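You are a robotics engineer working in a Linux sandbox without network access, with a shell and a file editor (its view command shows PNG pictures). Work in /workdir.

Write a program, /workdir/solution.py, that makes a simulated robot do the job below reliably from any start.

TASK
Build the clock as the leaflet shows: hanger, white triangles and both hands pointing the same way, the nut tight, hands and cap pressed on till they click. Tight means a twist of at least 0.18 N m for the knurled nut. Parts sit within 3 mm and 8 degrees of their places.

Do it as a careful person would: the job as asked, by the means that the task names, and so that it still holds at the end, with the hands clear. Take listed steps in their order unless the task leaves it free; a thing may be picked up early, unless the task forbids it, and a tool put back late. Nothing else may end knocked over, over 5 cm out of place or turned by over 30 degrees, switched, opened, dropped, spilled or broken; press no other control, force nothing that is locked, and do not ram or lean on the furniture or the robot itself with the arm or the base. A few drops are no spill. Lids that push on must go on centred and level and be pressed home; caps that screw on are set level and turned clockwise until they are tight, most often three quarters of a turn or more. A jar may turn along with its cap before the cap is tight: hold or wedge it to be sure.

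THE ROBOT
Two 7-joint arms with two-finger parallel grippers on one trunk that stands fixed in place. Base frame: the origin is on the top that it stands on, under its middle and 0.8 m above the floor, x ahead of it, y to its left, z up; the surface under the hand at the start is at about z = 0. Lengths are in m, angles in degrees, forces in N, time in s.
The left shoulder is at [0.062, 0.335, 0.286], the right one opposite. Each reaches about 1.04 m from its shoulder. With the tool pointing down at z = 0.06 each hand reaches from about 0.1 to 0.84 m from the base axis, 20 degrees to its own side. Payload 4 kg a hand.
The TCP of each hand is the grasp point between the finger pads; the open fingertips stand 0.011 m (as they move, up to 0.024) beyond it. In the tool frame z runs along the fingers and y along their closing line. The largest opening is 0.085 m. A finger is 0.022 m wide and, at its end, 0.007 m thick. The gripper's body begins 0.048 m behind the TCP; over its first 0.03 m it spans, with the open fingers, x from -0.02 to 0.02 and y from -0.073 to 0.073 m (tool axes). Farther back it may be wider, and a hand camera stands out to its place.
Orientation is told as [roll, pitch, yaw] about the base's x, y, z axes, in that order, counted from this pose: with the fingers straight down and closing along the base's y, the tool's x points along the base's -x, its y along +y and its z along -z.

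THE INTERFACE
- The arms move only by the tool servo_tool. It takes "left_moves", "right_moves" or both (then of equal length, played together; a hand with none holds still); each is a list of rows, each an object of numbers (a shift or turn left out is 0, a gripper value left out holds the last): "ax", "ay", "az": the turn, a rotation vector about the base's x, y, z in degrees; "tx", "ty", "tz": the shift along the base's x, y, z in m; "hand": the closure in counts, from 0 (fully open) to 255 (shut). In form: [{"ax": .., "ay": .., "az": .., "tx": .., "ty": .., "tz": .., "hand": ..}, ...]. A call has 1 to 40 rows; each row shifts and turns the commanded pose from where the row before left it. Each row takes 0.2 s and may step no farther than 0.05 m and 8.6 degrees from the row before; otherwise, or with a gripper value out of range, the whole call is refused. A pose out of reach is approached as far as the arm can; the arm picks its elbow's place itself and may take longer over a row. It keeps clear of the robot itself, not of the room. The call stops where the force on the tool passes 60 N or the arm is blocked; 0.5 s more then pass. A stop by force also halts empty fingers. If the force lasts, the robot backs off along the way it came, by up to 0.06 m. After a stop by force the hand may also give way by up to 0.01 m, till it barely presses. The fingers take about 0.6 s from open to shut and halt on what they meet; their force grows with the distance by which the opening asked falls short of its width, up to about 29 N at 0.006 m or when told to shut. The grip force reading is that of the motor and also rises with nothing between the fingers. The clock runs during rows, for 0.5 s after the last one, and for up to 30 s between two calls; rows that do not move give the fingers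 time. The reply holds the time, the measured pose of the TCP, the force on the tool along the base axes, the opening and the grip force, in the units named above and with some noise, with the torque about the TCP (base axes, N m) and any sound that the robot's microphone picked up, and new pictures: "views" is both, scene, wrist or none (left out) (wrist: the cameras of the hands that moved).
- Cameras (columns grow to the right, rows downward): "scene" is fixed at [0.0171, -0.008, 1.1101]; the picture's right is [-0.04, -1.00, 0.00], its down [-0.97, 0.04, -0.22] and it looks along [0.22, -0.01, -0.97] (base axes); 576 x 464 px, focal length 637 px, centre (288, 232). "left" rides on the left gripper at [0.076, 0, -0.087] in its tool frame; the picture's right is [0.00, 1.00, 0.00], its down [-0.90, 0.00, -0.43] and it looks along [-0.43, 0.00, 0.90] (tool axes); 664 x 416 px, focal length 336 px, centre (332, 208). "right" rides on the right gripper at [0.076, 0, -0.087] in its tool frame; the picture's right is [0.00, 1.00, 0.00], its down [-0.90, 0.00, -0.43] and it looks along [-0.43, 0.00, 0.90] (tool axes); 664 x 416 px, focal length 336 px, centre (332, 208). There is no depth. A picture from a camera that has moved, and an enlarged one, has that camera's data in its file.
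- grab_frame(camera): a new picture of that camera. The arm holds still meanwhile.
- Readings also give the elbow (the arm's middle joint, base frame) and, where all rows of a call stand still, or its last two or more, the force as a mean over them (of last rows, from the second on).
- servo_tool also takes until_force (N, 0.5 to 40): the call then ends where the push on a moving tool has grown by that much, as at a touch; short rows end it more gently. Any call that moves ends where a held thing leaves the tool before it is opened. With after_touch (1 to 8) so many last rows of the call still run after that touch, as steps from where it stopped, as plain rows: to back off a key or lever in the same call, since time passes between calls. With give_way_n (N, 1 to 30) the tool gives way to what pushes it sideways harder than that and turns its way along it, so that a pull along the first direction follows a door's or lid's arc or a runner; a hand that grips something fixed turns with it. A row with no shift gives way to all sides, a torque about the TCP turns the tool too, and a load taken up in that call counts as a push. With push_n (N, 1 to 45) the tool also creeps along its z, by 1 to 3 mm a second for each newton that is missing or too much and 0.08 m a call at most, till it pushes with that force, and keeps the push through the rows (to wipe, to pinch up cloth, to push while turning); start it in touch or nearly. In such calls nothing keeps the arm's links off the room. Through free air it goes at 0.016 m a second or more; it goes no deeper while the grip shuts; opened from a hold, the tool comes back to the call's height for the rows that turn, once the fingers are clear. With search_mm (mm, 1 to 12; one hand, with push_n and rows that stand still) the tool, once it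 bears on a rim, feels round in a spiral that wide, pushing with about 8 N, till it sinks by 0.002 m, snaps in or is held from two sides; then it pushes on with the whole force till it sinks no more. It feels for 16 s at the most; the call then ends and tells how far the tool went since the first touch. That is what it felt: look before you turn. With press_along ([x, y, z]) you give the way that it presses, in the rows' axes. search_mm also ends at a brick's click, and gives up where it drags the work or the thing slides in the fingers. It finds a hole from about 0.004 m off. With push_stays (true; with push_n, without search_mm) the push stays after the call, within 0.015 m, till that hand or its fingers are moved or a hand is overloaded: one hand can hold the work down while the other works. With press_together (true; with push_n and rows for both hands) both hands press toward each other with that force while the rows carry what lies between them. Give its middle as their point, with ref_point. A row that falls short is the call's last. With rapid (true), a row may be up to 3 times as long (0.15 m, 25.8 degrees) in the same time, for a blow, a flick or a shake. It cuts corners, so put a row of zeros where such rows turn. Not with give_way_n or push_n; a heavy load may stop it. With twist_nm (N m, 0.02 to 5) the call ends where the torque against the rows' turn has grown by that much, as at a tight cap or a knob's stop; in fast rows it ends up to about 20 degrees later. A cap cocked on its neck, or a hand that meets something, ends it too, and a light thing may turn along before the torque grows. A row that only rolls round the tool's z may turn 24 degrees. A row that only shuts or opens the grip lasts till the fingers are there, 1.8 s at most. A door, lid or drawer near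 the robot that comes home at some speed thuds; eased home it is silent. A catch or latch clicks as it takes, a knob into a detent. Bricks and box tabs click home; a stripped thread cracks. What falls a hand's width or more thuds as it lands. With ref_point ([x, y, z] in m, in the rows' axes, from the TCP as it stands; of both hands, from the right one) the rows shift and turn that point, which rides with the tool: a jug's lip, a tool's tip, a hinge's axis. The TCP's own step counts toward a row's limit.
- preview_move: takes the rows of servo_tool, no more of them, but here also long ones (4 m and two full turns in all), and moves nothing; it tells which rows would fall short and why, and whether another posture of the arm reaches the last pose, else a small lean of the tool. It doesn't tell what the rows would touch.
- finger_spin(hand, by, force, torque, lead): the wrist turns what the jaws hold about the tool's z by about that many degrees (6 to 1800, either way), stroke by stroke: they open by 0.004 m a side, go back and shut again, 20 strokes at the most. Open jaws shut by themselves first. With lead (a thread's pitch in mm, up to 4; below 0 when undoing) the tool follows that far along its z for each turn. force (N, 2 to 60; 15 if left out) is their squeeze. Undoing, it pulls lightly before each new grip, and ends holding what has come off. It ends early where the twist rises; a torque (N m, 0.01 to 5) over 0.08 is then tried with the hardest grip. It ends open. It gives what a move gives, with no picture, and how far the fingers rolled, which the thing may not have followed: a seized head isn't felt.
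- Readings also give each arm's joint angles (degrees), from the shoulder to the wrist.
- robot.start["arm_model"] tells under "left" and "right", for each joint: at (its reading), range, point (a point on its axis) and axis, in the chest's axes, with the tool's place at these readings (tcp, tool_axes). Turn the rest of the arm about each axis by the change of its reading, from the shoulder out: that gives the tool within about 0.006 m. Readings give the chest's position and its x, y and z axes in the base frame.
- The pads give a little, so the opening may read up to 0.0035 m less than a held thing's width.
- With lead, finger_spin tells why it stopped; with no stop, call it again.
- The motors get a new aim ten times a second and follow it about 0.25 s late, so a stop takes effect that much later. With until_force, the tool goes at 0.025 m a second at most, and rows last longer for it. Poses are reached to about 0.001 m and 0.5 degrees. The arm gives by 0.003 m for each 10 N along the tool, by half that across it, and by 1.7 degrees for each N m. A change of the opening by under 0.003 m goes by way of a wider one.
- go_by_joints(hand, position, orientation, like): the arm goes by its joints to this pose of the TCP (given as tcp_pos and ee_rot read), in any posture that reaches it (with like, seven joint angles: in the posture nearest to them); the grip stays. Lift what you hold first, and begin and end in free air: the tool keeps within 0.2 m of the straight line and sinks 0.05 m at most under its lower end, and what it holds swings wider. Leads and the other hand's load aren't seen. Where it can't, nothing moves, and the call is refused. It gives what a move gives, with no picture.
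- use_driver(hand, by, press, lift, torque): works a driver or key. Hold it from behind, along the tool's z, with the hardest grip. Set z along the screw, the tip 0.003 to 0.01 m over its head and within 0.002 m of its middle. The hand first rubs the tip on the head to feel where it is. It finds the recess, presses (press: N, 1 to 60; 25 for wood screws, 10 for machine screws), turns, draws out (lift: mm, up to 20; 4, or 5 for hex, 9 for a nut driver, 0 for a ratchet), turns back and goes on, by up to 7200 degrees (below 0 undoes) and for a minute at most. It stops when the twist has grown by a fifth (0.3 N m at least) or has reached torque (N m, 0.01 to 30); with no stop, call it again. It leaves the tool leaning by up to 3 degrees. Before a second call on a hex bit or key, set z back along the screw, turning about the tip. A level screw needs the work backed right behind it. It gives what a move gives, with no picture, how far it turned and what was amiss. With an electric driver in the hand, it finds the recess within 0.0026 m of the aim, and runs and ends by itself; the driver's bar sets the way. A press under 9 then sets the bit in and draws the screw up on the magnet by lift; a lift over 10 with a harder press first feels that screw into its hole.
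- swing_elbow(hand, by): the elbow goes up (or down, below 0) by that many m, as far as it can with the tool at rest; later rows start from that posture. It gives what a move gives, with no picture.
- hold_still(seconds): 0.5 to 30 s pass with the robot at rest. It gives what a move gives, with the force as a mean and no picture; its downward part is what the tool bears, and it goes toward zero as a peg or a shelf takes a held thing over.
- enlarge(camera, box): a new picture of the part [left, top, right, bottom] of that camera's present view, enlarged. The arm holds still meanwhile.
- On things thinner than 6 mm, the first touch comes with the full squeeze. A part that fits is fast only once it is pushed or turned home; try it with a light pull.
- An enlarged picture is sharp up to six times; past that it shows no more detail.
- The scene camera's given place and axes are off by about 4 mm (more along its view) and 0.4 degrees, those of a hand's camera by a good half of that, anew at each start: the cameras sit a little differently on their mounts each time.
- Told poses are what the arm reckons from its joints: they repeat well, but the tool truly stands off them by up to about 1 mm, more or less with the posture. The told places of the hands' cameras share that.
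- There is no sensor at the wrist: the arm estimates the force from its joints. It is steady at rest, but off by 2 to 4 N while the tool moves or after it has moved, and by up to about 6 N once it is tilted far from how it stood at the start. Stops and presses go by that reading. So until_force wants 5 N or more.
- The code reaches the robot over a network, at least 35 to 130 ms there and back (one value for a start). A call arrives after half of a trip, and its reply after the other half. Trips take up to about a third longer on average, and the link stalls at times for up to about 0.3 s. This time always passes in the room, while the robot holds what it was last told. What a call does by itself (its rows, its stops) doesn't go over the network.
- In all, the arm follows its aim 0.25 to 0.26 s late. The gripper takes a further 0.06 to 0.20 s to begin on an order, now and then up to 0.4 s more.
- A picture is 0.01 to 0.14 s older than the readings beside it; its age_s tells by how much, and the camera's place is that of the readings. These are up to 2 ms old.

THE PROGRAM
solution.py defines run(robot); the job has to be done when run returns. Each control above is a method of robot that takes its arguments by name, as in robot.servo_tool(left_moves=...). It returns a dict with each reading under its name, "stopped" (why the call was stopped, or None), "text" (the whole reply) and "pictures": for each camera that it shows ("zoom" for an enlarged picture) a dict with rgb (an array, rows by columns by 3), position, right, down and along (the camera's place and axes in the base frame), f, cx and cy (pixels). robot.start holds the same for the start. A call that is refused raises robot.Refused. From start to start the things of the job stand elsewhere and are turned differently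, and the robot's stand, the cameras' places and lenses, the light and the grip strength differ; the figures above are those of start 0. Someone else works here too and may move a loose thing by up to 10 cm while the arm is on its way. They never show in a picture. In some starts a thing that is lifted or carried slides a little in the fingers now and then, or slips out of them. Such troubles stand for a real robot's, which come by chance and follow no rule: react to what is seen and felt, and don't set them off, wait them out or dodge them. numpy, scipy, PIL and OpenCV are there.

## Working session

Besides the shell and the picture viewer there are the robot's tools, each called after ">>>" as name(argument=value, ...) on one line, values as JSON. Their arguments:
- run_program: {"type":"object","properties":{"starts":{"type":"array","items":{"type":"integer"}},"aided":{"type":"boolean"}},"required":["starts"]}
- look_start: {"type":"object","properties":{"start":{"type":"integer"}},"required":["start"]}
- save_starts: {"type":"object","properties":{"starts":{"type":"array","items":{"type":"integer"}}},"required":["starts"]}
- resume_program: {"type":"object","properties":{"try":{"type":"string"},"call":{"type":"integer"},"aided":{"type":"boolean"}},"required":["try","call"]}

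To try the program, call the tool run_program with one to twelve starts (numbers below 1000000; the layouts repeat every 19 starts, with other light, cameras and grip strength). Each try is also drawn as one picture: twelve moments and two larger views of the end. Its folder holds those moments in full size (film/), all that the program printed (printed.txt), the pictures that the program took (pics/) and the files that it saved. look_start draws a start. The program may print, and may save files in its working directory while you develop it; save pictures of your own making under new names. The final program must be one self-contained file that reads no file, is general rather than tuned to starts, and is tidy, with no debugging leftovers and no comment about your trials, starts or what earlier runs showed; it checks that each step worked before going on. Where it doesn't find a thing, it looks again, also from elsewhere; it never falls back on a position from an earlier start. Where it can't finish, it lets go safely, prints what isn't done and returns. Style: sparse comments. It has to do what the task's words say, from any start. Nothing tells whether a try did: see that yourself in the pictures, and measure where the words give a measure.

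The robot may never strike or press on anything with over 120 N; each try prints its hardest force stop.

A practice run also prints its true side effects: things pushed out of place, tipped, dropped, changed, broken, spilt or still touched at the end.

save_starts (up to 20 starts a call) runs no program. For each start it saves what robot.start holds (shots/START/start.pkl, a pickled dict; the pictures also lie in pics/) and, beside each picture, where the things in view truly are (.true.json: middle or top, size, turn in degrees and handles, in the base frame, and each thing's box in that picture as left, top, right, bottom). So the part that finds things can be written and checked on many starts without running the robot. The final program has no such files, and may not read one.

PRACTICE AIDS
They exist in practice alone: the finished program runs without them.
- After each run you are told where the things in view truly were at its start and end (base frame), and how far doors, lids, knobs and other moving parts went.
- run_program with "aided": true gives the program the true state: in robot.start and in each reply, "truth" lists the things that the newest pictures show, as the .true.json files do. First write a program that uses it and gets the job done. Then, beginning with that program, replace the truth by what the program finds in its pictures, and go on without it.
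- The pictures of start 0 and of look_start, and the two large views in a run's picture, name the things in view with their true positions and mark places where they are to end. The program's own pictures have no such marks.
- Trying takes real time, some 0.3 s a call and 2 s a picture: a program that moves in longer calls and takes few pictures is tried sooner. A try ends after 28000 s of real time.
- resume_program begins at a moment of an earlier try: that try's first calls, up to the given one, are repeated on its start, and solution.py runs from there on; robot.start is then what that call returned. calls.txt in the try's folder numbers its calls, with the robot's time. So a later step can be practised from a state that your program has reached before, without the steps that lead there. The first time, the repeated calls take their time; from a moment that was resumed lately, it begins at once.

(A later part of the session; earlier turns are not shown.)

>>> run_program(starts=[133,134,135,136,137,138,139,140,141,142,143,144])

```text
start 133: the program ran to its end; ended at 1399 s after 807 calls; force stops 0; side effects: none; picture: runs/035_start133/film.png
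truly, at the start (base frame, m): clock hanger middle [0.453, -0.145, 0.018], turned 0.0 degrees; rubber washer middle [0.217, -0.03, 0.019], turned -90.0 degrees; poured clock face middle [0.4, 0.09, 0.062], turned -90.0 degrees; steel washer middle [0.217, -0.095, 0.018], turned -90.0 degrees; hour stud middle [0.306, -0.312, 0.017], turned -80.0 degrees; hour stud middle [0.145, -0.177, 0.008], turned -132.0 degrees; hour stud middle [0.258, -0.191, 0.017], turned -126.0 degrees; hour stud middle [0.184, -0.3, 0.017], turned -132.0 degrees; knurled nut middle [0.309, 0.148, 0.014], turned 6.0 degrees; minute hand middle [0.234, 0.272, 0.005], turned 96.0 degrees; centre cap middle [0.114, -0.266, 0.006], turned 102.0 degrees; clock leaflet middle [0.595, -0.05, 0.133], turned -90.0 degrees; cup of yellow paint middle [0.435, -0.475, 0.024], turned -160.0 degrees; cup of magenta paint middle [0.416, -0.372, 0.024], turned -90.0 degrees; cup of purple paint middle [0.345, -0.48, 0.024], turned -159.0 degrees; clock movement middle [0.335, -0.11, 0.07], turned -90.0 degrees
truly, at the end (base frame, m): poured clock face middle [0.335, -0.111, 0.062], turned -91.0 degrees; steel washer middle [0.335, -0.111, 0.066], turned -48.0 degrees; hour stud middle [0.334, -0.199, 0.067], turned 46.0 degrees; hour stud middle [0.274, -0.113, 0.016], turned -125.0 degrees; hour stud middle [0.393, -0.112, 0.067], turned -91.0 degrees; hour stud middle [0.336, -0.023, 0.067], turned -89.0 degrees; knurled nut middle [0.335, -0.11, 0.071], turned -90.0 degrees; minute hand middle [0.361, -0.11, 0.093], turned -90.0 degrees; wet coaster middle [0.285, 0.535, 0.063], turned 70.0 degrees; kitchen scale tare button middle [0.204, -0.725, 0.019], slid to -0.0 (shut 0.0, open 0.002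); cup of black paint middle [0.235, -0.495, 0.043], turned -90.0 degrees; yoghurt pot middle [0.285, 0.535, 0.03], turned 30.0 degrees; kitchen scale middle [0.29, -0.67, 0.009], turned -90.0 degrees; wet coaster middle [0.295, 0.405, 0.063], turned 110.0 degrees; cup of purple paint middle [0.345, -0.48, 0.024], turned -159.0 degrees; yoghurt pot middle [0.295, 0.405, 0.03], turned 30.0 degrees
truly, parts that move: blower switch slides from 0 (shut) to 9 (open) mm: 0 at the start, 0 to 0 on the way, 0 at the end; kitchen scale tare button slides from 0 (shut) to 2 (open) mm: -0 at the start, -0 to -0 on the way, -0 at the end
FAILED last check Failed('the stud lies where no hand can take it')

start 134: the program ran to its end; ended at 2873 s after 1963 calls; force stops 0; side effects: none; picture: runs/035_start134/film.png
truly, at the start (base frame, m): clock hanger middle [0.453, -0.195, 0.018], turned 0.0 degrees; rubber washer middle [0.217, -0.08, 0.019], turned -90.0 degrees; poured clock face middle [0.4, 0.04, 0.062], turned -90.0 degrees; steel washer middle [0.217, -0.145, 0.018], turned -90.0 degrees; hour stud middle [0.154, -0.167, 0.008], turned 69.0 degrees; hour stud middle [0.239, -0.325, 0.017], turned 40.0 degrees; hour stud middle [0.286, -0.041, 0.017], turned -112.0 degrees; hour stud middle [0.434, -0.11, 0.017], turned -91.0 degrees; knurled nut middle [0.268, -0.255, 0.014], turned 81.0 degrees; hour hand middle [0.092, 0.123, 0.005], turned -7.0 degrees; minute hand middle [0.249, 0.093, 0.014], turned -1.0 degrees; centre cap middle [0.338, -0.29, 0.015], turned 29.0 degrees; clock leaflet middle [0.595, -0.1, 0.133], turned -90.0 degrees; clock movement middle [0.335, -0.16, 0.07], turned -90.0 degrees; cup of white paint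 middle [0.328, -0.436, 0.024], turned -50.0 degrees; spare paint cup middle [0.256, -0.439, 0.024], turned -90.0 degrees
truly, at the end (base frame, m): poured clock face middle [0.334, -0.161, 0.062], turned -88.0 degrees; hour stud middle [0.33, -0.074, 0.067], turned 107.0 degrees; hour stud middle [0.391, -0.159, 0.067], turned -90.0 degrees; hour stud middle [0.338, -0.249, 0.067], turned -111.0 degrees; hour stud middle [0.364, -0.16, 0.073], turned -81.0 degrees; knurled nut middle [0.335, -0.161, 0.071], turned 137.0 degrees; hour hand middle [0.35, -0.16, 0.084], turned -89.0 degrees; minute hand middle [0.361, -0.161, 0.093], turned -90.0 degrees; centre cap middle [0.334, -0.161, 0.103], turned 73.0 degrees; cup of black paint middle [0.235, -0.545, 0.043], turned -90.0 degrees; wet coaster middle [0.285, 0.485, 0.063], turned 70.0 degrees; kitchen scale tare button middle [0.204, -0.775, 0.019], slid to -0.0 (shut 0.0, open 0.002); kitchen scale middle [0.29, -0.72, 0.009], turned -90.0 degrees; yoghurt pot middle [0.285, 0.485, 0.03], turned 30.0 degrees; spare paint cup middle [0.256, -0.439, 0.024], turned -90.0 degrees
truly, parts that move: blower switch slides from 0 (shut) to 9 (open) mm: 0 at the start, 0 to 0 on the way, 0 at the end; spinner platter turns from 0 (shut) to 360 (open) degrees: 0 at the start, 0 to 0 on the way, 0 at the end; kitchen scale tare button slides from 0 (shut) to 2 (open) mm: -0 at the start, -0 to -0 on the way, -0 at the end
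FAILED last check Failed('the stud is nowhere to be seen')

start 135: the program ran to its end; ended at 961 s after 394 calls; force stops 0; side effects: none; picture: runs/035_start135/film.png
truly, at the start (base frame, m): clock hanger middle [0.403, -0.095, 0.018], turned 0.0 degrees; rubber washer middle [0.167, 0.02, 0.019], turned -90.0 degrees; poured clock face middle [0.35, 0.14, 0.062], turned -90.0 degrees; steel washer middle [0.167, -0.045, 0.018], turned -90.0 degrees; hour stud middle [0.12, -0.199, 0.008], turned 105.0 degrees; hour stud middle [0.34, -0.182, 0.017], turned 150.0 degrees; knurled nut middle [0.404, -0.177, 0.014], turned 178.0 degrees; hour hand middle [0.122, -0.115, 0.008], turned 176.0 degrees; minute hand middle [0.383, -0.014, 0.014], turned -56.0 degrees; centre cap middle [0.248, 0.113, 0.015], turned -10.0 degrees; clock leaflet middle [0.545, 0.0, 0.133], turned -90.0 degrees; cup of magenta paint middle [0.366, -0.322, 0.024], turned -90.0 degrees; cup of yellow paint middle [0.385, -0.425, 0.024], turned -160.0 degrees; cup of white paint middle [0.278, -0.336, 0.024], turned -50.0 degrees; cup of purple paint middle [0.295, -0.43, 0.024], turned -159.0 degrees; mixing cup middle [0.435, -0.535, 0.043], turned -90.0 degrees
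truly, at the end (base frame, m): clock hanger middle [0.305, -0.068, 0.054], turned -92.0 degrees; rubber washer middle [0.281, -0.068, 0.057], turned -115.0 degrees; poured clock face middle [0.281, -0.068, 0.062], turned -100.0 degrees; steel washer middle [0.282, -0.068, 0.066], turned -61.0 degrees; hour stud middle [0.12, -0.199, 0.008], turned 105.0 degrees; hour stud middle [0.133, -0.275, 0.017], turned -8.0 degrees; hour stud middle [0.337, -0.189, 0.017], turned 150.0 degrees; hour stud middle [0.235, -0.246, 0.017], turned 30.0 degrees; knurled nut middle [0.282, -0.068, 0.071], turned -101.0 degrees; hour hand middle [0.12, -0.116, 0.008], turned 177.0 degrees; minute hand middle [0.204, 0.113, 0.014], turned -50.0 degrees; centre cap middle [0.246, 0.106, 0.015], turned -10.0 degrees; wet coaster middle [0.235, 0.585, 0.063], turned 70.0 degrees; kitchen scale tare button middle [0.154, -0.675, 0.019], slid to -0.0 (shut 0.0, open 0.002); yoghurt pot middle [0.235, 0.585, 0.03], turned 30.0 degrees; kitchen scale middle [0.24, -0.62, 0.009], turned -90.0 degrees
truly, parts that move: blower switch slides from 0 (shut) to 9 (open) mm: 0 at the start, 0 to 0 on the way, 0 at the end; kitchen scale tare button slides from 0 (shut) to 2 (open) mm: -0 at the start, -0 to -0 on the way, -0 at the end
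FAILED tightening the nut Failed('the face cannot be held')

start 136: the program ran to its end; ended at 1351 s after 757 calls; force stops 0; side effects: none; picture: runs/035_start136/film.png
truly, at the start (base frame, m): clock hanger middle [0.453, -0.095, 0.018], turned 0.0 degrees; rubber washer middle [0.217, 0.02, 0.019], turned -90.0 degrees; poured clock face middle [0.4, 0.14, 0.062], turned -90.0 degrees; steel washer middle [0.217, -0.045, 0.018], turned -90.0 degrees; hour stud middle [0.197, -0.146, 0.017], turned 158.0 degrees; hour stud middle [0.208, -0.086, 0.017], turned 41.0 degrees; hour stud middle [0.372, -0.148, 0.017], turned -54.0 degrees; hour stud middle [0.426, 0.006, 0.017], turned 11.0 degrees; knurled nut middle [0.458, -0.273, 0.012], turned 94.0 degrees; hour hand middle [0.288, 0.14, 0.014], turned -66.0 degrees; minute hand middle [0.185, 0.168, 0.014], turned 106.0 degrees; centre cap middle [0.127, -0.178, 0.006], turned -95.0 degrees; cup of magenta paint middle [0.416, -0.322, 0.024], turned -90.0 degrees; clock movement middle [0.335, -0.06, 0.07], turned -90.0 degrees; clock kit board middle [0.335, -0.01, 0.03], turned -90.0 degrees; cup of yellow paint middle [0.435, -0.425, 0.024], turned -160.0 degrees
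truly, at the end (base frame, m): clock hanger middle [0.358, -0.06, 0.054], turned -93.0 degrees; rubber washer middle [0.335, -0.059, 0.057], turned 128.0 degrees; poured clock face middle [0.336, -0.059, 0.062], turned -98.0 degrees; steel washer middle [0.336, -0.059, 0.066], turned -32.0 degrees; hour stud middle [0.348, 0.028, 0.067], turned 180.0 degrees; hour stud middle [0.279, -0.052, 0.067], turned 52.0 degrees; hour stud middle [0.325, -0.146, 0.067], turned -72.0 degrees; hour stud middle [0.394, -0.066, 0.067], turned 0.0 degrees; knurled nut middle [0.336, -0.059, 0.071], turned -58.0 degrees; hour hand middle [0.351, -0.06, 0.082], turned -90.0 degrees; minute hand middle [0.362, -0.06, 0.093], turned -90.0 degrees; centre cap middle [0.336, -0.059, 0.103], turned -91.0 degrees; wet coaster middle [0.285, 0.585, 0.063], turned 70.0 degrees; kitchen scale tare button middle [0.204, -0.675, 0.019], slid to -0.0 (shut 0.0, open 0.002); yoghurt pot middle [0.285, 0.585, 0.03], turned 30.0 degrees; kitchen scale middle [0.29, -0.62, 0.009], turned -90.0 degrees
truly, parts that move: blower switch slides from 0 (shut) to 9 (open) mm: 0 at the start, 0 to 0 on the way, 0 at the end; kitchen scale tare button slides from 0 (shut) to 2 (open) mm: -0 at the start, -0 to -0 on the way, -0 at the end
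all done 1342.5 2923

start 137: the program ran to its end; ended at 1148 s after 581 calls; force stops 0; side effects: none; picture: runs/035_start137/film.png
truly, at the start (base frame, m): clock hanger middle [0.403, -0.045, 0.018], turned 0.0 degrees; rubber washer middle [0.167, 0.07, 0.019], turned -90.0 degrees; poured clock face middle [0.35, 0.19, 0.062], turned -90.0 degrees; steel washer middle [0.167, 0.005, 0.018], turned -90.0 degrees; hour stud middle [0.293, 0.091, 0.017], turned 54.0 degrees; hour stud middle [0.346, -0.12, 0.017], turned 125.0 degrees; hour stud middle [0.074, -0.057, 0.006], turned 173.0 degrees; hour stud middle [0.252, -0.135, 0.017], turned -53.0 degrees; knurled nut middle [0.068, -0.113, 0.005], turned 61.0 degrees; hour hand middle [0.143, 0.35, 0.005], turned 1.0 degrees; minute hand middle [0.154, 0.227, 0.014], turned -134.0 degrees; centre cap middle [0.163, -0.051, 0.015], turned -146.0 degrees; clock leaflet middle [0.545, 0.05, 0.133], turned -90.0 degrees; blower switch middle [0.44, 0.396, 0.043], slid to 0.0 (shut 0.0, open 0.009); mini blower middle [0.412, 0.445, 0.024], turned -90.0 degrees; clock movement middle [0.285, -0.01, 0.07], turned -90.0 degrees
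truly, at the end (base frame, m): clock hanger middle [0.309, -0.008, 0.054], turned -91.0 degrees; rubber washer middle [0.286, -0.008, 0.057], turned -87.0 degrees; poured clock face middle [0.286, -0.007, 0.062], turned -90.0 degrees; hour stud middle [0.228, -0.007, 0.067], turned 36.0 degrees; hour stud middle [0.344, -0.007, 0.067], turned 138.0 degrees; hour stud middle [0.287, 0.081, 0.067], turned 130.0 degrees; hour stud middle [0.286, -0.095, 0.067], turned -25.0 degrees; knurled nut middle [0.286, -0.008, 0.071], turned -173.0 degrees; hour hand middle [0.301, -0.008, 0.082], turned -90.0 degrees; minute hand middle [0.312, -0.008, 0.093], turned -90.0 degrees; centre cap middle [0.286, -0.008, 0.103], turned 168.0 degrees; wet coaster middle [0.235, 0.635, 0.063], turned 70.0 degrees; yoghurt pot middle [0.235, 0.635, 0.03], turned 30.0 degrees; wet coaster middle [0.245, 0.505, 0.063], turned 110.0 degrees; kitchen scale tare button middle [0.154, -0.625, 0.019], slid to -0.0 (shut 0.0, open 0.002); kitchen scale middle [0.24, -0.57, 0.009], turned -90.0 degrees
truly, parts that move: blower switch slides from 0 (shut) to 9 (open) mm: 0 at the start, 0 to 0 on the way, 0 at the end; kitchen scale tare button slides from 0 (shut) to 2 (open) mm: -0 at the start, -0 to -0 on the way, -0 at the end
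all done 1140.7 2241

start 138: the program ran to its end; ended at 230 s after 146 calls; force stops 0; side effects: none; picture: runs/035_start138/film.png
truly, at the start (base frame, m): clock hanger middle [0.453, -0.095, 0.018], turned 0.0 degrees; rubber washer middle [0.217, 0.02, 0.019], turned -90.0 degrees; poured clock face middle [0.4, 0.14, 0.062], turned -90.0 degrees; steel washer middle [0.217, -0.045, 0.018], turned -90.0 degrees; hour stud middle [0.156, -0.214, 0.008], turned 118.0 degrees; hour stud middle [0.425, -0.154, 0.017], turned -50.0 degrees; hour stud middle [0.357, -0.16, 0.017], turned 33.0 degrees; hour stud middle [0.158, -0.248, 0.008], turned -67.0 degrees; knurled nut middle [0.13, 0.098, 0.005], turned -60.0 degrees; minute hand middle [0.4, 0.007, 0.014], turned -6.0 degrees; centre cap middle [0.298, 0.04, 0.015], turned 41.0 degrees; cup of magenta paint middle [0.416, -0.322, 0.024], turned -90.0 degrees; clock leaflet middle [0.595, 0.0, 0.133], turned -90.0 degrees; cup of yellow paint middle [0.435, -0.425, 0.024], turned -160.0 degrees; cup of white paint middle [0.328, -0.336, 0.024], turned -50.0 degrees; cup of purple paint middle [0.345, -0.43, 0.024], turned -159.0 degrees
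truly, at the end (base frame, m): clock hanger middle [0.428, -0.06, 0.014], turned 9.0 degrees; rubber washer middle [0.217, 0.02, 0.019], turned -90.0 degrees; poured clock face middle [0.4, 0.14, 0.062], turned -90.0 degrees; steel washer middle [0.217, -0.045, 0.018], turned -90.0 degrees; hour stud middle [0.156, -0.214, 0.008], turned 118.0 degrees; hour stud middle [0.425, -0.154, 0.017], turned -50.0 degrees; hour stud middle [0.357, -0.16, 0.017], turned 33.0 degrees; hour stud middle [0.158, -0.248, 0.008], turned -67.0 degrees; knurled nut middle [0.13, 0.098, 0.005], turned -60.0 degrees; hour hand middle [0.182, 0.218, 0.014], turned 78.0 degrees; minute hand middle [0.4, 0.007, 0.014], turned -6.0 degrees; centre cap middle [0.298, 0.04, 0.015], turned 41.0 degrees; wet coaster middle [0.285, 0.585, 0.063], turned 70.0 degrees; kitchen scale tare button middle [0.204, -0.675, 0.019], slid to -0.0 (shut 0.0, open 0.002); yoghurt pot middle [0.285, 0.585, 0.03], turned 30.0 degrees; kitchen scale middle [0.29, -0.62, 0.009], turned -90.0 degrees
truly, parts that move: blower switch slides from 0 (shut) to 9 (open) mm: 0 at the start, 0 to 0 on the way, 0 at the end; kitchen scale tare button slides from 0 (shut) to 2 (open) mm: -0 at the start, -0 to -0 on the way, -0 at the end
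FAILED hanger Failed('the hanger lies where no hand can take it')

start 139: the program ran to its end; ended at 1028 s after 573 calls; force stops 0; side effects: none; picture: runs/035_start139/film.png
truly, at the start (base frame, m): clock hanger middle [0.453, -0.045, 0.018], turned 0.0 degrees; rubber washer middle [0.217, 0.07, 0.019], turned -90.0 degrees; poured clock face middle [0.4, 0.19, 0.062], turned -90.0 degrees; steel washer middle [0.217, 0.005, 0.018], turned -90.0 degrees; hour stud middle [0.474, -0.141, 0.017], turned -20.0 degrees; hour stud middle [0.351, -0.126, 0.017], turned 14.0 degrees; hour stud middle [0.269, 0.13, 0.017], turned 97.0 degrees; hour stud middle [0.351, 0.086, 0.017], turned -78.0 degrees; knurled nut middle [0.182, -0.11, 0.014], turned 151.0 degrees; hour hand middle [0.129, -0.055, 0.005], turned 99.0 degrees; minute hand middle [0.146, 0.201, 0.005], turned -125.0 degrees; centre cap middle [0.377, -0.213, 0.015], turned -4.0 degrees; clock leaflet middle [0.595, 0.05, 0.133], turned -90.0 degrees; clock movement middle [0.335, -0.01, 0.07], turned -90.0 degrees; clock kit board middle [0.335, 0.04, 0.03], turned -90.0 degrees; blower switch middle [0.49, 0.396, 0.043], slid to 0.0 (shut 0.0, open 0.009)
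truly, at the end (base frame, m): clock hanger middle [0.359, -0.01, 0.054], turned -91.0 degrees; rubber washer middle [0.336, -0.01, 0.057], turned -108.0 degrees; poured clock face middle [0.336, -0.009, 0.062], turned -89.0 degrees; steel washer middle [0.336, -0.01, 0.066], turned -33.0 degrees; hour stud middle [0.337, -0.097, 0.067], turned -4.0 degrees; hour stud middle [0.394, -0.008, 0.067], turned 37.0 degrees; hour stud middle [0.278, -0.01, 0.067], turned 96.0 degrees; hour stud middle [0.335, 0.078, 0.067], turned -105.0 degrees; knurled nut middle [0.335, -0.01, 0.071], turned 91.0 degrees; hour hand middle [0.351, -0.01, 0.082], turned -90.0 degrees; minute hand middle [0.362, -0.009, 0.093], turned -90.0 degrees; centre cap middle [0.335, -0.01, 0.103], turned 26.0 degrees; wet coaster middle [0.285, 0.635, 0.063], turned 70.0 degrees; kitchen scale tare button middle [0.204, -0.625, 0.019], slid to -0.0 (shut 0.0, open 0.002); yoghurt pot middle [0.285, 0.635, 0.03], turned 30.0 degrees; wet coaster middle [0.295, 0.505, 0.063], turned 110.0 degrees
truly, parts that move: blower switch slides from 0 (shut) to 9 (open) mm: 0 at the start, 0 to 0 on the way, 0 at the end; kitchen scale tare button slides from 0 (shut) to 2 (open) mm: -0 at the start, -0 to -0 on the way, -0 at the end
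all done 1020.5 2156

start 140: the program ran to its end; ended at 1125 s after 615 calls; force stops 0; side effects: none; picture: runs/035_start140/film.png
truly, at the start (base frame, m): clock hanger middle [0.453, 0.005, 0.018], turned 0.0 degrees; rubber washer middle [0.217, 0.12, 0.019], turned -90.0 degrees; poured clock face middle [0.4, 0.24, 0.062], turned -90.0 degrees; steel washer middle [0.217, 0.055, 0.018], turned -90.0 degrees; hour stud middle [0.136, -0.102, 0.008], turned 156.0 degrees; hour stud middle [0.19, 0.176, 0.017], turned -84.0 degrees; hour stud middle [0.26, 0.033, 0.017], turned 45.0 degrees; hour stud middle [0.339, 0.111, 0.017], turned -175.0 degrees; knurled nut middle [0.265, 0.104, 0.014], turned -146.0 degrees; minute hand middle [0.101, -0.007, 0.005], turned 131.0 degrees; centre cap middle [0.183, 0.044, 0.015], turned -109.0 degrees; cup of magenta paint middle [0.416, -0.222, 0.024], turned -90.0 degrees; clock leaflet middle [0.595, 0.1, 0.133], turned -90.0 degrees; clock movement middle [0.335, 0.04, 0.07], turned -90.0 degrees; clock kit board middle [0.335, 0.09, 0.03], turned -90.0 degrees; cup of white paint middle [0.328, -0.236, 0.024], turned -50.0 degrees
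truly, at the end (base frame, m): clock hanger middle [0.358, 0.041, 0.054], turned -90.0 degrees; rubber washer middle [0.335, 0.041, 0.057], turned -90.0 degrees; poured clock face middle [0.337, 0.042, 0.062], turned -87.0 degrees; steel washer middle [0.336, 0.042, 0.066], turned -45.0 degrees; hour stud middle [0.332, 0.129, 0.067], turned -124.0 degrees; hour stud middle [0.279, 0.039, 0.067], turned -104.0 degrees; hour stud middle [0.341, -0.046, 0.067], turned 75.0 degrees; hour stud middle [0.395, 0.045, 0.067], turned -142.0 degrees; knurled nut middle [0.336, 0.041, 0.071], turned -120.0 degrees; hour hand middle [0.351, 0.037, 0.082], turned -107.0 degrees; minute hand middle [0.362, 0.041, 0.093], turned -89.0 degrees; centre cap middle [0.336, 0.041, 0.103], turned -169.0 degrees; wet coaster middle [0.285, 0.685, 0.063], turned 70.0 degrees; wet coaster middle [0.295, 0.555, 0.063], turned 110.0 degrees; yoghurt pot middle [0.285, 0.685, 0.03], turned 30.0 degrees; kitchen scale tare button middle [0.204, -0.575, 0.019], slid to -0.0 (shut 0.0, open 0.002)
truly, parts that move: blower switch slides from 0 (shut) to 9 (open) mm: 0 at the start, 0 to 0 on the way, 0 at the end; kitchen scale tare button slides from 0 (shut) to 2 (open) mm: -0 at the start, -0 to -0 on the way, -0 at the end
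FAILED last check Failed('the hour hand points -17 degrees off')

start 141: the program ran to its end; ended at 1112 s after 598 calls; force stops 0; side effects: none; picture: runs/035_start141/film.png
truly, at the start (base frame, m): clock hanger middle [0.453, -0.195, 0.018], turned 0.0 degrees; rubber washer middle [0.217, -0.08, 0.019], turned -90.0 degrees; poured clock face middle [0.4, 0.04, 0.062], turned -90.0 degrees; steel washer middle [0.217, -0.145, 0.018], turned -90.0 degrees; hour stud middle [0.182, -0.126, 0.017], turned -59.0 degrees; hour stud middle [0.419, -0.192, 0.017], turned 69.0 degrees; hour stud middle [0.407, -0.265, 0.017], turned -36.0 degrees; hour stud middle [0.315, -0.014, 0.017], turned -170.0 degrees; knurled nut middle [0.269, -0.025, 0.014], turned -76.0 degrees; centre cap middle [0.27, -0.193, 0.015], turned -7.0 degrees; cup of magenta paint middle [0.416, -0.422, 0.024], turned -90.0 degrees; cup of white paint middle [0.328, -0.436, 0.024], turned -50.0 degrees; clock leaflet middle [0.595, -0.1, 0.133], turned -90.0 degrees; spare paint cup middle [0.256, -0.439, 0.024], turned -90.0 degrees; cup of yellow paint middle [0.435, -0.525, 0.024], turned -160.0 degrees; cup of purple paint middle [0.345, -0.53, 0.024], turned -159.0 degrees
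truly, at the end (base frame, m): clock hanger middle [0.359, -0.161, 0.054], turned -90.0 degrees; rubber washer middle [0.336, -0.161, 0.057], turned -90.0 degrees; poured clock face middle [0.336, -0.162, 0.062], turned -92.0 degrees; steel washer middle [0.335, -0.161, 0.066], turned -65.0 degrees; hour stud middle [0.333, -0.25, 0.067], turned -46.0 degrees; hour stud middle [0.339, -0.074, 0.067], turned 86.0 degrees; hour stud middle [0.278, -0.16, 0.067], turned 175.0 degrees; knurled nut middle [0.336, -0.161, 0.071], turned -128.0 degrees; hour hand middle [0.351, -0.161, 0.082], turned -90.0 degrees; minute hand middle [0.362, -0.16, 0.093], turned -88.0 degrees; centre cap middle [0.336, -0.161, 0.103], turned 6.0 degrees; cup of black paint middle [0.235, -0.545, 0.043], turned -90.0 degrees; wet coaster middle [0.285, 0.485, 0.063], turned 70.0 degrees; kitchen scale tare button middle [0.204, -0.775, 0.019], slid to -0.0 (shut 0.0, open 0.002); kitchen scale middle [0.29, -0.72, 0.009], turned -90.0 degrees; yoghurt pot middle [0.285, 0.485, 0.03], turned 30.0 degrees
truly, parts that move: blower switch slides from 0 (shut) to 9 (open) mm: 0 at the start, 0 to 0 on the way, 0 at the end; kitchen scale tare button slides from 0 (shut) to 2 (open) mm: -0 at the start, -0 to -0 on the way, -0 at the end
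all done 1102.7 2307

start 142: the program ran to its end; ended at 1564 s after 903 calls; force stops 0; side effects: none; picture: runs/035_start142/film.png
truly, at the start (base frame, m): clock hanger middle [0.403, -0.145, 0.018], turned 0.0 degrees; rubber washer middle [0.167, -0.03, 0.019], turned -90.0 degrees; poured clock face middle [0.35, 0.09, 0.062], turned -90.0 degrees; steel washer middle [0.167, -0.095, 0.018], turned -90.0 degrees; hour stud middle [0.271, 0.0, 0.017], turned 36.0 degrees; hour stud middle [0.351, -0.095, 0.017], turned -133.0 degrees; hour stud middle [0.093, -0.254, 0.008], turned 45.0 degrees; hour stud middle [0.21, -0.15, 0.017], turned 140.0 degrees; knurled nut middle [0.262, 0.127, 0.014], turned 48.0 degrees; hour hand middle [0.139, 0.189, 0.014], turned -45.0 degrees; minute hand middle [0.06, -0.093, 0.005], turned -179.0 degrees; centre cap middle [0.38, -0.031, 0.015], turned -62.0 degrees; clock leaflet middle [0.545, -0.05, 0.133], turned -90.0 degrees; cup of magenta paint middle [0.366, -0.372, 0.024], turned -90.0 degrees; cup of white paint middle [0.278, -0.386, 0.024], turned -50.0 degrees; clock movement middle [0.285, -0.11, 0.07], turned -90.0 degrees
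truly, at the end (base frame, m): poured clock face middle [0.284, -0.112, 0.062], turned -97.0 degrees; hour stud middle [0.295, -0.025, 0.067], turned 8.0 degrees; hour stud middle [0.341, -0.119, 0.067], turned -41.0 degrees; hour stud middle [0.226, -0.106, 0.067], turned -9.0 degrees; hour stud middle [0.273, -0.2, 0.067], turned 173.0 degrees; knurled nut middle [0.285, -0.111, 0.071], turned -41.0 degrees; hour hand middle [0.3, -0.111, 0.082], turned -90.0 degrees; minute hand middle [0.311, -0.112, 0.093], turned -91.0 degrees; centre cap middle [0.285, -0.111, 0.103], turned -77.0 degrees; kitchen scale tare button middle [0.154, -0.725, 0.019], slid to -0.0 (shut 0.0, open 0.002); kitchen scale middle [0.24, -0.67, 0.009], turned -90.0 degrees; cup of black paint middle [0.185, -0.495, 0.043], turned -90.0 degrees; wet coaster middle [0.245, 0.405, 0.063], turned 110.0 degrees; cup of purple paint middle [0.295, -0.48, 0.024], turned -159.0 degrees; mixing cup middle [0.435, -0.585, 0.043], turned -90.0 degrees; yoghurt pot middle [0.245, 0.405, 0.03], turned 30.0 degrees
truly, parts that move: blower switch slides from 0 (shut) to 9 (open) mm: 0 at the start, 0 to 0 on the way, 0 at the end; kitchen scale tare button slides from 0 (shut) to 2 (open) mm: -0 at the start, -0 to -0 on the way, -0 at the end
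all done 1555.3 3193

start 143: the program ran to its end; ended at 1103 s after 580 calls; force stops 0; side effects: none; picture: runs/035_start143/film.png
truly, at the start (base frame, m): clock hanger middle [0.453, 0.005, 0.018], turned 0.0 degrees; rubber washer middle [0.217, 0.12, 0.019], turned -90.0 degrees; poured clock face middle [0.4, 0.24, 0.062], turned -90.0 degrees; steel washer middle [0.217, 0.055, 0.018], turned -90.0 degrees; hour stud middle [0.262, -0.184, 0.008], turned -5.0 degrees; hour stud middle [0.417, -0.11, 0.017], turned -33.0 degrees; hour stud middle [0.3, -0.066, 0.017], turned 49.0 degrees; hour stud middle [0.185, -0.129, 0.017], turned 63.0 degrees; knurled nut middle [0.112, -0.009, 0.005], turned 59.0 degrees; hour hand middle [0.213, 0.182, 0.014], turned -18.0 degrees; minute hand middle [0.061, 0.132, 0.005], turned 141.0 degrees; centre cap middle [0.474, 0.099, 0.015], turned -52.0 degrees; clock leaflet middle [0.595, 0.1, 0.133], turned -90.0 degrees; clock movement middle [0.335, 0.04, 0.07], turned -90.0 degrees; clock kit board middle [0.335, 0.09, 0.03], turned -90.0 degrees; cup of magenta paint middle [0.416, -0.222, 0.024], turned -90.0 degrees
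truly, at the end (base frame, m): clock hanger middle [0.359, 0.041, 0.054], turned -91.0 degrees; rubber washer middle [0.336, 0.042, 0.057], turned -161.0 degrees; poured clock face middle [0.337, 0.042, 0.062], turned -86.0 degrees; steel washer middle [0.336, 0.041, 0.066], turned -28.0 degrees; hour stud middle [0.331, 0.13, 0.067], turned -33.0 degrees; hour stud middle [0.394, 0.046, 0.067], turned -13.0 degrees; hour stud middle [0.342, -0.045, 0.067], turned 95.0 degrees; hour stud middle [0.279, 0.038, 0.067], turned 94.0 degrees; knurled nut middle [0.336, 0.041, 0.071], turned 11.0 degrees; hour hand middle [0.351, 0.041, 0.082], turned -90.0 degrees; minute hand middle [0.362, 0.041, 0.093], turned -91.0 degrees; centre cap middle [0.336, 0.041, 0.103], turned -64.0 degrees; wet coaster middle [0.285, 0.685, 0.063], turned 70.0 degrees; wet coaster middle [0.295, 0.555, 0.063], turned 110.0 degrees; yoghurt pot middle [0.285, 0.685, 0.03], turned 30.0 degrees; kitchen scale tare button middle [0.204, -0.575, 0.019], slid to -0.0 (shut 0.0, open 0.002)
truly, parts that move: blower switch slides from 0 (shut) to 9 (open) mm: 0 at the start, 0 to 0 on the way, 0 at the end; kitchen scale tare button slides from 0 (shut) to 2 (open) mm: -0 at the start, -0 to -0 on the way, -0 at the end
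all done 1088.0 2316

start 144: the program ran to its end; ended at 1193 s after 676 calls; force stops 0; side effects: none; picture: runs/035_start144/film.png
truly, at the start (base frame, m): clock hanger middle [0.453, -0.195, 0.018], turned 0.0 degrees; rubber washer middle [0.217, -0.08, 0.019], turned -90.0 degrees; poured clock face middle [0.4, 0.04, 0.062], turned -90.0 degrees; steel washer middle [0.217, -0.145, 0.018], turned -90.0 degrees; hour stud middle [0.352, -0.083, 0.017], turned 100.0 degrees; hour stud middle [0.2, -0.401, 0.008], turned -171.0 degrees; hour stud middle [0.166, -0.158, 0.008], turned -131.0 degrees; hour stud middle [0.38, -0.362, 0.017], turned 137.0 degrees; knurled nut middle [0.451, -0.321, 0.014], turned -48.0 degrees; hour hand middle [0.304, -0.044, 0.014], turned 93.0 degrees; minute hand middle [0.106, -0.118, 0.005], turned 101.0 degrees; centre cap middle [0.416, -0.151, 0.015], turned -15.0 degrees; cup of yellow paint middle [0.435, -0.525, 0.024], turned -160.0 degrees; mixing cup middle [0.485, -0.635, 0.043], turned -90.0 degrees; sponge middle [0.574, -0.539, 0.016]; cup of magenta paint middle [0.416, -0.422, 0.024], turned -90.0 degrees
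truly, at the end (base frame, m): clock hanger middle [0.358, -0.162, 0.054], turned -90.0 degrees; rubber washer middle [0.335, -0.162, 0.057], turned 146.0 degrees; poured clock face middle [0.336, -0.162, 0.062], turned -91.0 degrees; steel washer middle [0.336, -0.162, 0.066], turned -63.0 degrees; hour stud middle [0.278, -0.16, 0.067], turned 101.0 degrees; hour stud middle [0.338, -0.075, 0.067], turned -153.0 degrees; hour stud middle [0.334, -0.25, 0.067], turned -103.0 degrees; hour stud middle [0.394, -0.164, 0.067], turned -166.0 degrees; knurled nut middle [0.336, -0.161, 0.071], turned -52.0 degrees; hour hand middle [0.351, -0.161, 0.082], turned -91.0 degrees; minute hand middle [0.362, -0.161, 0.093], turned -90.0 degrees; centre cap middle [0.336, -0.161, 0.103], turned -65.0 degrees; cup of black paint middle [0.235, -0.545, 0.043], turned -90.0 degrees; wet coaster middle [0.285, 0.485, 0.063], turned 70.0 degrees; kitchen scale tare button middle [0.204, -0.775, 0.019], slid to -0.0 (shut 0.0, open 0.002); kitchen scale middle [0.29, -0.72, 0.009], turned -90.0 degrees
truly, parts that move: kitchen scale tare button slides from 0 (shut) to 2 (open) mm: -0 at the start, -0 to -0 on the way, -0 at the end; blower switch slides from 0 (shut) to 9 (open) mm: 0 at the start, 0 to 0 on the way, 0 at the end
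all done 1184.2 2645
```

```bash
cd /workdir; cat lg.sh; echo; for s in 133 134; do echo "=== $s"; awk '/DONE tightening/{f=1} f' runs/035_start$s/log.txt | grep -v -E '^   (scan|hand|spot|alone|gripped|shaft|stir|creep|touched|short)|^  examine|^  +(File|raise|self|step|\^|~|arm,|if |return)' | cut -c1-190 | head -75; done
```

```text
#!/bin/bash
# lg.sh RUN START [from-pattern] [n]
grep -v -e '   scan' -e 'force on the tool changed' /workdir/runs/$1_start$2/log.txt | sed -n "/${3:-.}/,\$p" | cut -c1-170 | head -${4:-40}

=== 133
DONE tightening the nut 670.6 1411 cpu 75
  grasp stud left cost 2.1 direct True slant 9 yaw 30 open 0.027 p [ 0.2565 -0.1922  0.0401]
  grasp stud left cost 1.1 direct True slant 9 yaw 30 open 0.027 p [ 0.2559 -0.1936  0.0401]
   hole left [-0.74  0.09 -0.  ] s0.88 [ 0.15  0.05 -0.  ] s0.84
   insert (0, 0) short 2.4 rise 0.0 off [-0.24 -0.23] F [ 2.2 -1.6 -0.5] gap 0.014 []
  seated stud off [ 0.5 -0.4  0.1] yaw 0.0 tilt 0.0 [0.75 0.74 0.33 0.29 0.18]
DONE stud 1 725.9 1486 cpu 87
  grasp stud left cost 0.5 direct True slant 0 yaw 60 open 0.027 p [ 0.3082 -0.3126  0.0404]
  grasp stud left cost 0.3 direct True slant 0 yaw 60 open 0.027 p [ 0.3071 -0.3126  0.0404]
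   hole left [-0.85  0.26 -0.  ] s0.81 [-0.08 -0.18  0.  ] s0.61
   insert (0, 0) short 1.4 rise 0.0 off [0.03 0.17] F [ 1.5  0.  -0.4] gap 0.0136 []
  seated stud off [ 0.3 -0.1  0. ] yaw 0.0 tilt 0.0 [0.77 0.71 0.26 0.12 0.12]
DONE stud 2 760.8 1542 cpu 91
  grasp stud left cost 10.8 direct False slant 60 yaw 0 open 0.027 p [ 0.1346 -0.1775  0.0225]
   refused it found no way there; nothing moved
  shun 2
  grasp stud right cost 12.4 direct False slant 60 yaw -90 open 0.027 p [ 0.1467 -0.1654  0.0225]
  shun 2
  grasp stud right cost 13.2 direct False slant 60 yaw -10 open 0.027 p [ 0.1348 -0.1754  0.0225]
  grasp stud right cost 12.4 direct False slant 60 yaw -10 open 0.027 p [ 0.1356 -0.1756  0.0225]
  set down stud [0.2241 0.0487 0.0231] tilt 90 short -0.0005
  grasp stud right cost 6.2 direct False slant 15 yaw 0 open 0.027 p [0.2089 0.0487 0.0413]
  grasp stud right cost 7.3 direct False slant 15 yaw 2 open 0.027 p [0.2082 0.0469 0.0367]
   stop servo_tool stopped in row 5 (right hand): the force on the tool changed by as much as was asked; the commanded pose now l
  set down stud [0.2224 0.0688 0.0096] tilt 47 short -0.0005
  grasp stud right cost 4.1 direct True slant 38 yaw -180 open 0.027 p [0.2069 0.0707 0.037 ]
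  grasp stud right cost 3.3 direct True slant 37 yaw 169 open 0.027 p [0.2062 0.0714 0.0358]
   hole right [-0.17  0.5  -0.  ] s0.82 [-0.03  0.01  0.  ] s0.66
   insert (0, 0) short 3.5 rise 0.0 off [0.12 0.31] F [-0.6  0.8  3.9] gap 0.0136 []
  seated stud off [-0.7  0.  -0. ] yaw -0.0 tilt 0.0 [0.1  0.09 0.12 0.13 0.1 ]
  seated stud off [-0.8  0.8 20. ] yaw -0.0 tilt 0.0 [0.17 0.19 0.23 0.2  0.25]
  lies at [ 0.2765 -0.1096  0.0723] t93 s0.70
  grasp stud left cost 1.5 direct True slant 0 yaw 20 open 0.027 p [ 0.1843 -0.3002  0.0404]
  grasp stud left cost 0.5 direct True slant 0 yaw 20 open 0.027 p [ 0.1847 -0.3005  0.0404]
   hole left [ 0.09  0.5  -0.  ] s0.58 [-0.28 -0.19  0.  ] s0.71
   insert (0, 0) short 2.4 rise 0.0 off [ 0.16 -0.61] F [ 0.5 -0.2 -1. ] gap 0.014 []
  seated stud off [-0.3 -0.8  0.1] yaw 0.0 tilt 0.0 [0.71 0.6  0.25 0.26 0.13]
DONE stud 3 966.4 1889 cpu 128
  grasp stud left cost 8.0 direct False slant 18 yaw -2 open 0.027 p [ 0.2606 -0.1077  0.0897]
  grasp stud left cost 1.5 direct True slant 1 yaw 40 open 0.027 p [ 0.2773 -0.1108  0.0927]
  grasp stud left cost 1.0 direct True slant 0 yaw 40 open 0.027 p [ 0.2774 -0.1109  0.0906]
   hidden
   hole left [-0.64  0.37  0.  ] s0.89 [-0.15  0.02  0.  ] s0.75
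   insert (0, 0) short 2.0 rise 0.0 off [-0.07 -0.36] F [ 1.5 -0.7  0.1] gap 0.014 []
  seated stud off [-0.   0.8  0.1] yaw -0.0 tilt 0.0 [0.74 0.24 0.37 0.23 0.2 ]
DONE stud 4 1006.0 1966 cpu 133
  grasp hour hand left cost 7.9 direct False slant 30 yaw 9 open 0.028 p [0.0835 0.0228 0.0274]
  grasp hour hand left cost 7.7 direct False slant 30 yaw 8 open 0.028 p [0.0847 0.0222 0.0274]
  set down hour hand [0.2146 0.0488 0.0071] tilt 2 short -0.0021
  grasp hour hand left cost 0.6 direct True slant 2 yaw -39 open 0.028 p [0.2148 0.0477 0.0349]
  grasp hour hand left cost 0.2 direct True slant 0 yaw -36 open 0.028 p [0.2222 0.0481 0.0359]
   pointing off by 0.2
   stop servo_tool stopped in row 6 (left hand): the force on the tool changed by as much as was asked; the commanded pose now li
   insert (0, 0) short 0.5 rise 0.0 off [ 0.11 -0.18] F [ 0.7 -1.2  0.8] gap 0.0147 ['snap']
   press 0.0015 at 0.5 F [-0.4  0.2  4. ] ['snap']
  seated hour hand off [-0.  -0.7  0. ] yaw 0.1 tilt 0.0 [0.68 0.48 0.27 0.22 0.12]
DONE hour hand 1079.7 2114 cpu 149
  grasp minute hand right cost 1.3 direct True slant 0 yaw -173 open 0.028 p [0.2605 0.2748 0.0269]
  grasp minute hand right cost 0.4 direct True slant 0 yaw -173 open 0.028 p [0.2614 0.2743 0.0269]
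   pointing off by -0.1
   stop servo_tool stopped in row 7 (right hand): the force on the tool changed by as much as was asked; the commanded pose now l
   insert (0, 0) short 0.2 rise 0.0 off [-0.14 -0.08] F [-0.3  0.   1.3] gap 0.0147 ['snap']
   press 0.0015 at 0.2 F [-0.6 -0.2  3.8] ['snap']
  seated minute hand off [ 0.5 -0.  -0. ] yaw 0.1 tilt 0.0 [0.76 0.61 0.42 0.29 0.22]
DONE minute hand 1144.4 2231 cpu 156
  grasp cap right cost 9.1 direct False slant 45 yaw -140 open 0.026 p [ 0.1249 -0.2607  0.0258]
  grasp cap right cost 9.3 direct False slant 45 yaw -140 open 0.026 p [ 0.1225 -0.2605  0.0258]
   stop servo_tool stopped in row 5 (right hand): the force on the tool changed by as much as was asked; the commanded pose now l
   stop servo_tool stopped in row 2 (right hand): the force on the tool changed by as much as was asked; the commanded pose now l
  set down cap [ 0.2149 -0.2907  0.0113] tilt 0 short 0.0019
  grasp cap left cost 1.2 direct True slant 0 yaw 60 open 0.026 p [ 0.2148 -0.2908  0.0367]
  grasp cap left cost 0.3 direct True slant 0 yaw 60 open 0.026 p [ 0.2159 -0.2911  0.0343]
   insert (0, 0) short 0.3 rise 0.0 off [ 0.42 -0.47] F [ 0.7 -0.6  3.1] gap 0.0129 []
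   press 0.0015 at 0.2 F [0.6 0.9 4.5] []
   press 0.003 at 0.2 F [ 1.3 -0.8  5.2] []
=== 134
DONE tightening the nut 710.3 1653 cpu 89
  grasp stud right cost 0.4 direct True slant 0 yaw 40 open 0.027 p [ 0.435  -0.1095  0.0404]
  grasp stud right cost 0.4 direct True slant 0 yaw 40 open 0.027 p [ 0.4332 -0.1114  0.0404]
   hole right [0.17 0.1  0.  ] s0.80 [-0.03 -0.01  0.  ] s0.56
   insert (0, 0) short 2.0 rise 0.0 off [ 0.26 -0.01] F [ 1.3 -0.3  1.2] gap 0.0137 []
  seated stud off [-0.1 -1.   0.1] yaw -0.0 tilt 0.0 [0.84 0.65 0.32 0.31 0.38]
DONE stud 1 746.5 1727 cpu 92
  grasp stud left cost 1.3 direct True slant 0 yaw 20 open 0.027 p [ 0.2389 -0.3257  0.0404]
  grasp stud left cost 0.3 direct True slant 0 yaw 20 open 0.027 p [ 0.2382 -0.3255  0.0404]
   hole left [ 1.05  0.8  -0.  ] s0.80 [ 0.04 -0.12  0.  ] s0.61
   insert (0, 0) short 1.3 rise 0.0 off [-0.51 -0.4 ] F [-1.   0.3 -2.3] gap 0.0137 []
  seated stud off [-0.7  0.1  0.1] yaw 0.0 tilt 0.0 [0.9  0.67 0.34 0.37 0.09]
DONE stud 2 799.6 1816 cpu 96
  grasp stud left cost 0.6 direct True slant 0 yaw -60 open 0.027 p [ 0.2862 -0.0414  0.0404]
  grasp stud left cost 0.5 direct True slant 0 yaw -60 open 0.027 p [ 0.2867 -0.0418  0.0404]
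   hole left [1.24 1.17 0.  ] s0.83 [-0.02  0.02  0.  ] s0.73
   insert (0, 0) short 2.0 rise 0.0 off [-0.16  0.13] F [-1.4 -1.9 -1.1] gap 0.0137 []
  seated stud off [-0.3  0.8  0. ] yaw -0.0 tilt 0.0 [0.83 0.67 0.24 0.29 0.11]
DONE stud 3 838.3 1888 cpu 99
  grasp stud left cost 11.0 direct False slant 60 yaw 0 open 0.027 p [ 0.1425 -0.1676  0.0225]
   refused it found no way there; nothing moved
  shun 2
  grasp stud right cost 12.4 direct False slant 60 yaw 120 open 0.021 p [ 0.1607 -0.1781  0.0225]
  grasp stud right cost 11.6 direct False slant 60 yaw 120 open 0.021 p [ 0.1599 -0.1787  0.0225]
  shun 1
  grasp stud right cost 12.0 direct False slant 60 yaw 120 open 0.021 p [ 0.1599 -0.1787  0.0225]
  grasp stud left cost 11.7 direct False slant 60 yaw -150 open 0.027 p [ 0.1521 -0.0719  0.0225]
  grasp stud left cost 10.8 direct False slant 60 yaw -150 open 0.027 p [ 0.1533 -0.0705  0.0225]
  set down stud [0.3072 0.0357 0.0234] tilt 90 short 0.0004
  grasp stud left cost 6.3 direct False slant 15 yaw 30 open 0.027 p [0.3205 0.0432 0.0417]
  grasp stud left cost 6.8 direct False slant 15 yaw 28 open 0.027 p [0.3207 0.0428 0.0368]
  set down stud [0.3094 0.0373 0.0109] tilt 47 short 0.0009
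  grasp stud left cost 4.8 direct False slant 2 yaw 30 open 0.027 p [0.3165 0.0412 0.0368]
  grasp stud left cost 4.5 direct False slant 2 yaw 30 open 0.027 p [0.316  0.0418 0.036 ]
   stop servo_tool stopped in row 4 (left hand): the force on the tool changed by as much as was asked; the commanded pose now li
   stop servo_tool stopped in row 1 (left hand): the force on the tool changed by as much as was asked; the commanded pose now li
  set down stud [0.3092 0.0373 0.0106] tilt 47 short 0.0005
  grasp stud left cost 4.5 direct False slant 2 yaw 30 open 0.027 p [0.3164 0.0415 0.0365]
  grasp stud left cost 4.5 direct False slant 2 yaw 30 open 0.027 p [0.3161 0.0415 0.036 ]
   stop servo_tool stopped in row 5 (left hand): the force on the tool changed by as much as was asked; the commanded pose now li
  set down stud [0.3092 0.0369 0.0099] tilt 47 short -0.0002
  grasp stud left cost 4.5 direct False slant 2 yaw 30 open 0.027 p [0.3163 0.041  0.0358]
  grasp stud left cost 4.5 direct False slant 2 yaw 30 open 0.027 p [0.3162 0.0412 0.036 ]
  set down stud [0.3096 0.037  0.0098] tilt 47 short -0.0003
  grasp stud left cost 4.5 direct False slant 2 yaw 30 open 0.027 p [0.3167 0.041  0.0357]
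  grasp stud left cost 4.6 direct False slant 2 yaw 31 open 0.027 p [0.3149 0.0408 0.036 ]
   stop servo_tool stopped in row 5 (left hand): the force on the tool changed by as much as was asked; the commanded pose now li
   stop servo_tool stopped in row 2 (left hand): the force on the tool changed by as much as was asked; the commanded pose now li
  set down stud [0.309  0.0373 0.0113] tilt 47 short 0.0012
  grasp stud left cost 4.5 direct False slant 2 yaw 30 open 0.027 p [0.3162 0.0413 0.0372]
  grasp stud left cost 4.5 direct False slant 2 yaw 30 open 0.027 p [0.3154 0.0419 0.036 ]
  set down stud [0.3093 0.0373 0.0096] tilt 47 short -0.0006
  grasp stud left cost 4.5 direct False slant 2 yaw 30 open 0.027 p [0.3164 0.0415 0.0354]
  grasp stud left cost 4.5 direct False slant 2 yaw 30 open 0.027 p [0.3144 0.0431 0.036 ]
   stop servo_tool stopped in row 5 (left hand): the force on the tool changed by as much as was asked; the commanded pose now li
  set down stud [0.3095 0.0375 0.0101] tilt 47 short -0.0000
  grasp stud left cost 4.5 direct False slant 2 yaw 30 open 0.027 p [0.3166 0.0415 0.036 ]
  grasp stud left cost 4.5 direct False slant 2 yaw 30 open 0.027 p [0.3161 0.0418 0.036 ]
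   stop servo_tool stopped in row 5 (left hand): the force on the tool changed by as much as was asked; the commanded pose now li
   stop servo_tool stopped in row 2 (left hand): the force on the tool changed by as much as was asked; the commanded pose now li
  set down stud [0.3097 0.037  0.0112] tilt 47 short 0.0011
  grasp stud left cost 4.5 direct False slant 2 yaw 30 open 0.027 p [0.3168 0.0412 0.037 ]
  grasp stud left cost 4.5 direct False slant 2 yaw 30 open 0.027 p [0.3166 0.0412 0.036 ]
   stop servo_tool stopped in row 4 (left hand): the force on the tool changed by as much as was asked; the commanded pose now li
   stop servo_tool stopped in row 1 (left hand): the force on the tool changed by as much as was asked; the commanded pose now li
  set down stud [0.3089 0.0373 0.011 ] tilt 47 short 0.0009
  grasp stud left cost 4.5 direct False slant 2 yaw 30 open 0.027 p [0.3159 0.0414 0.0369]
  grasp stud left cost 4.5 direct False slant 2 yaw 30 open 0.027 p [0.3159 0.0417 0.036 ]
   stop servo_tool stopped in row 4 (left hand): the force on the tool changed by as much as was asked; the commanded pose now li
   stop servo_tool stopped in row 1 (left hand): the force on the tool changed by as much as was asked; the commanded pose now li
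  set down stud [0.3092 0.037  0.0112] tilt 47 short 0.0010
  grasp stud left cost 4.5 direct False slant 2 yaw 30 open 0.027 p [0.3164 0.0411 0.037 ]
  grasp stud left cost 4.5 direct False slant 2 yaw 30 open 0.027 p [0.3159 0.041  0.036 ]
  set down stud [0.3091 0.0375 0.0099] tilt 47 short -0.0002
  grasp stud left cost 4.5 direct False slant 2 yaw 30 open 0.027 p [0.3162 0.0414 0.0358]
```

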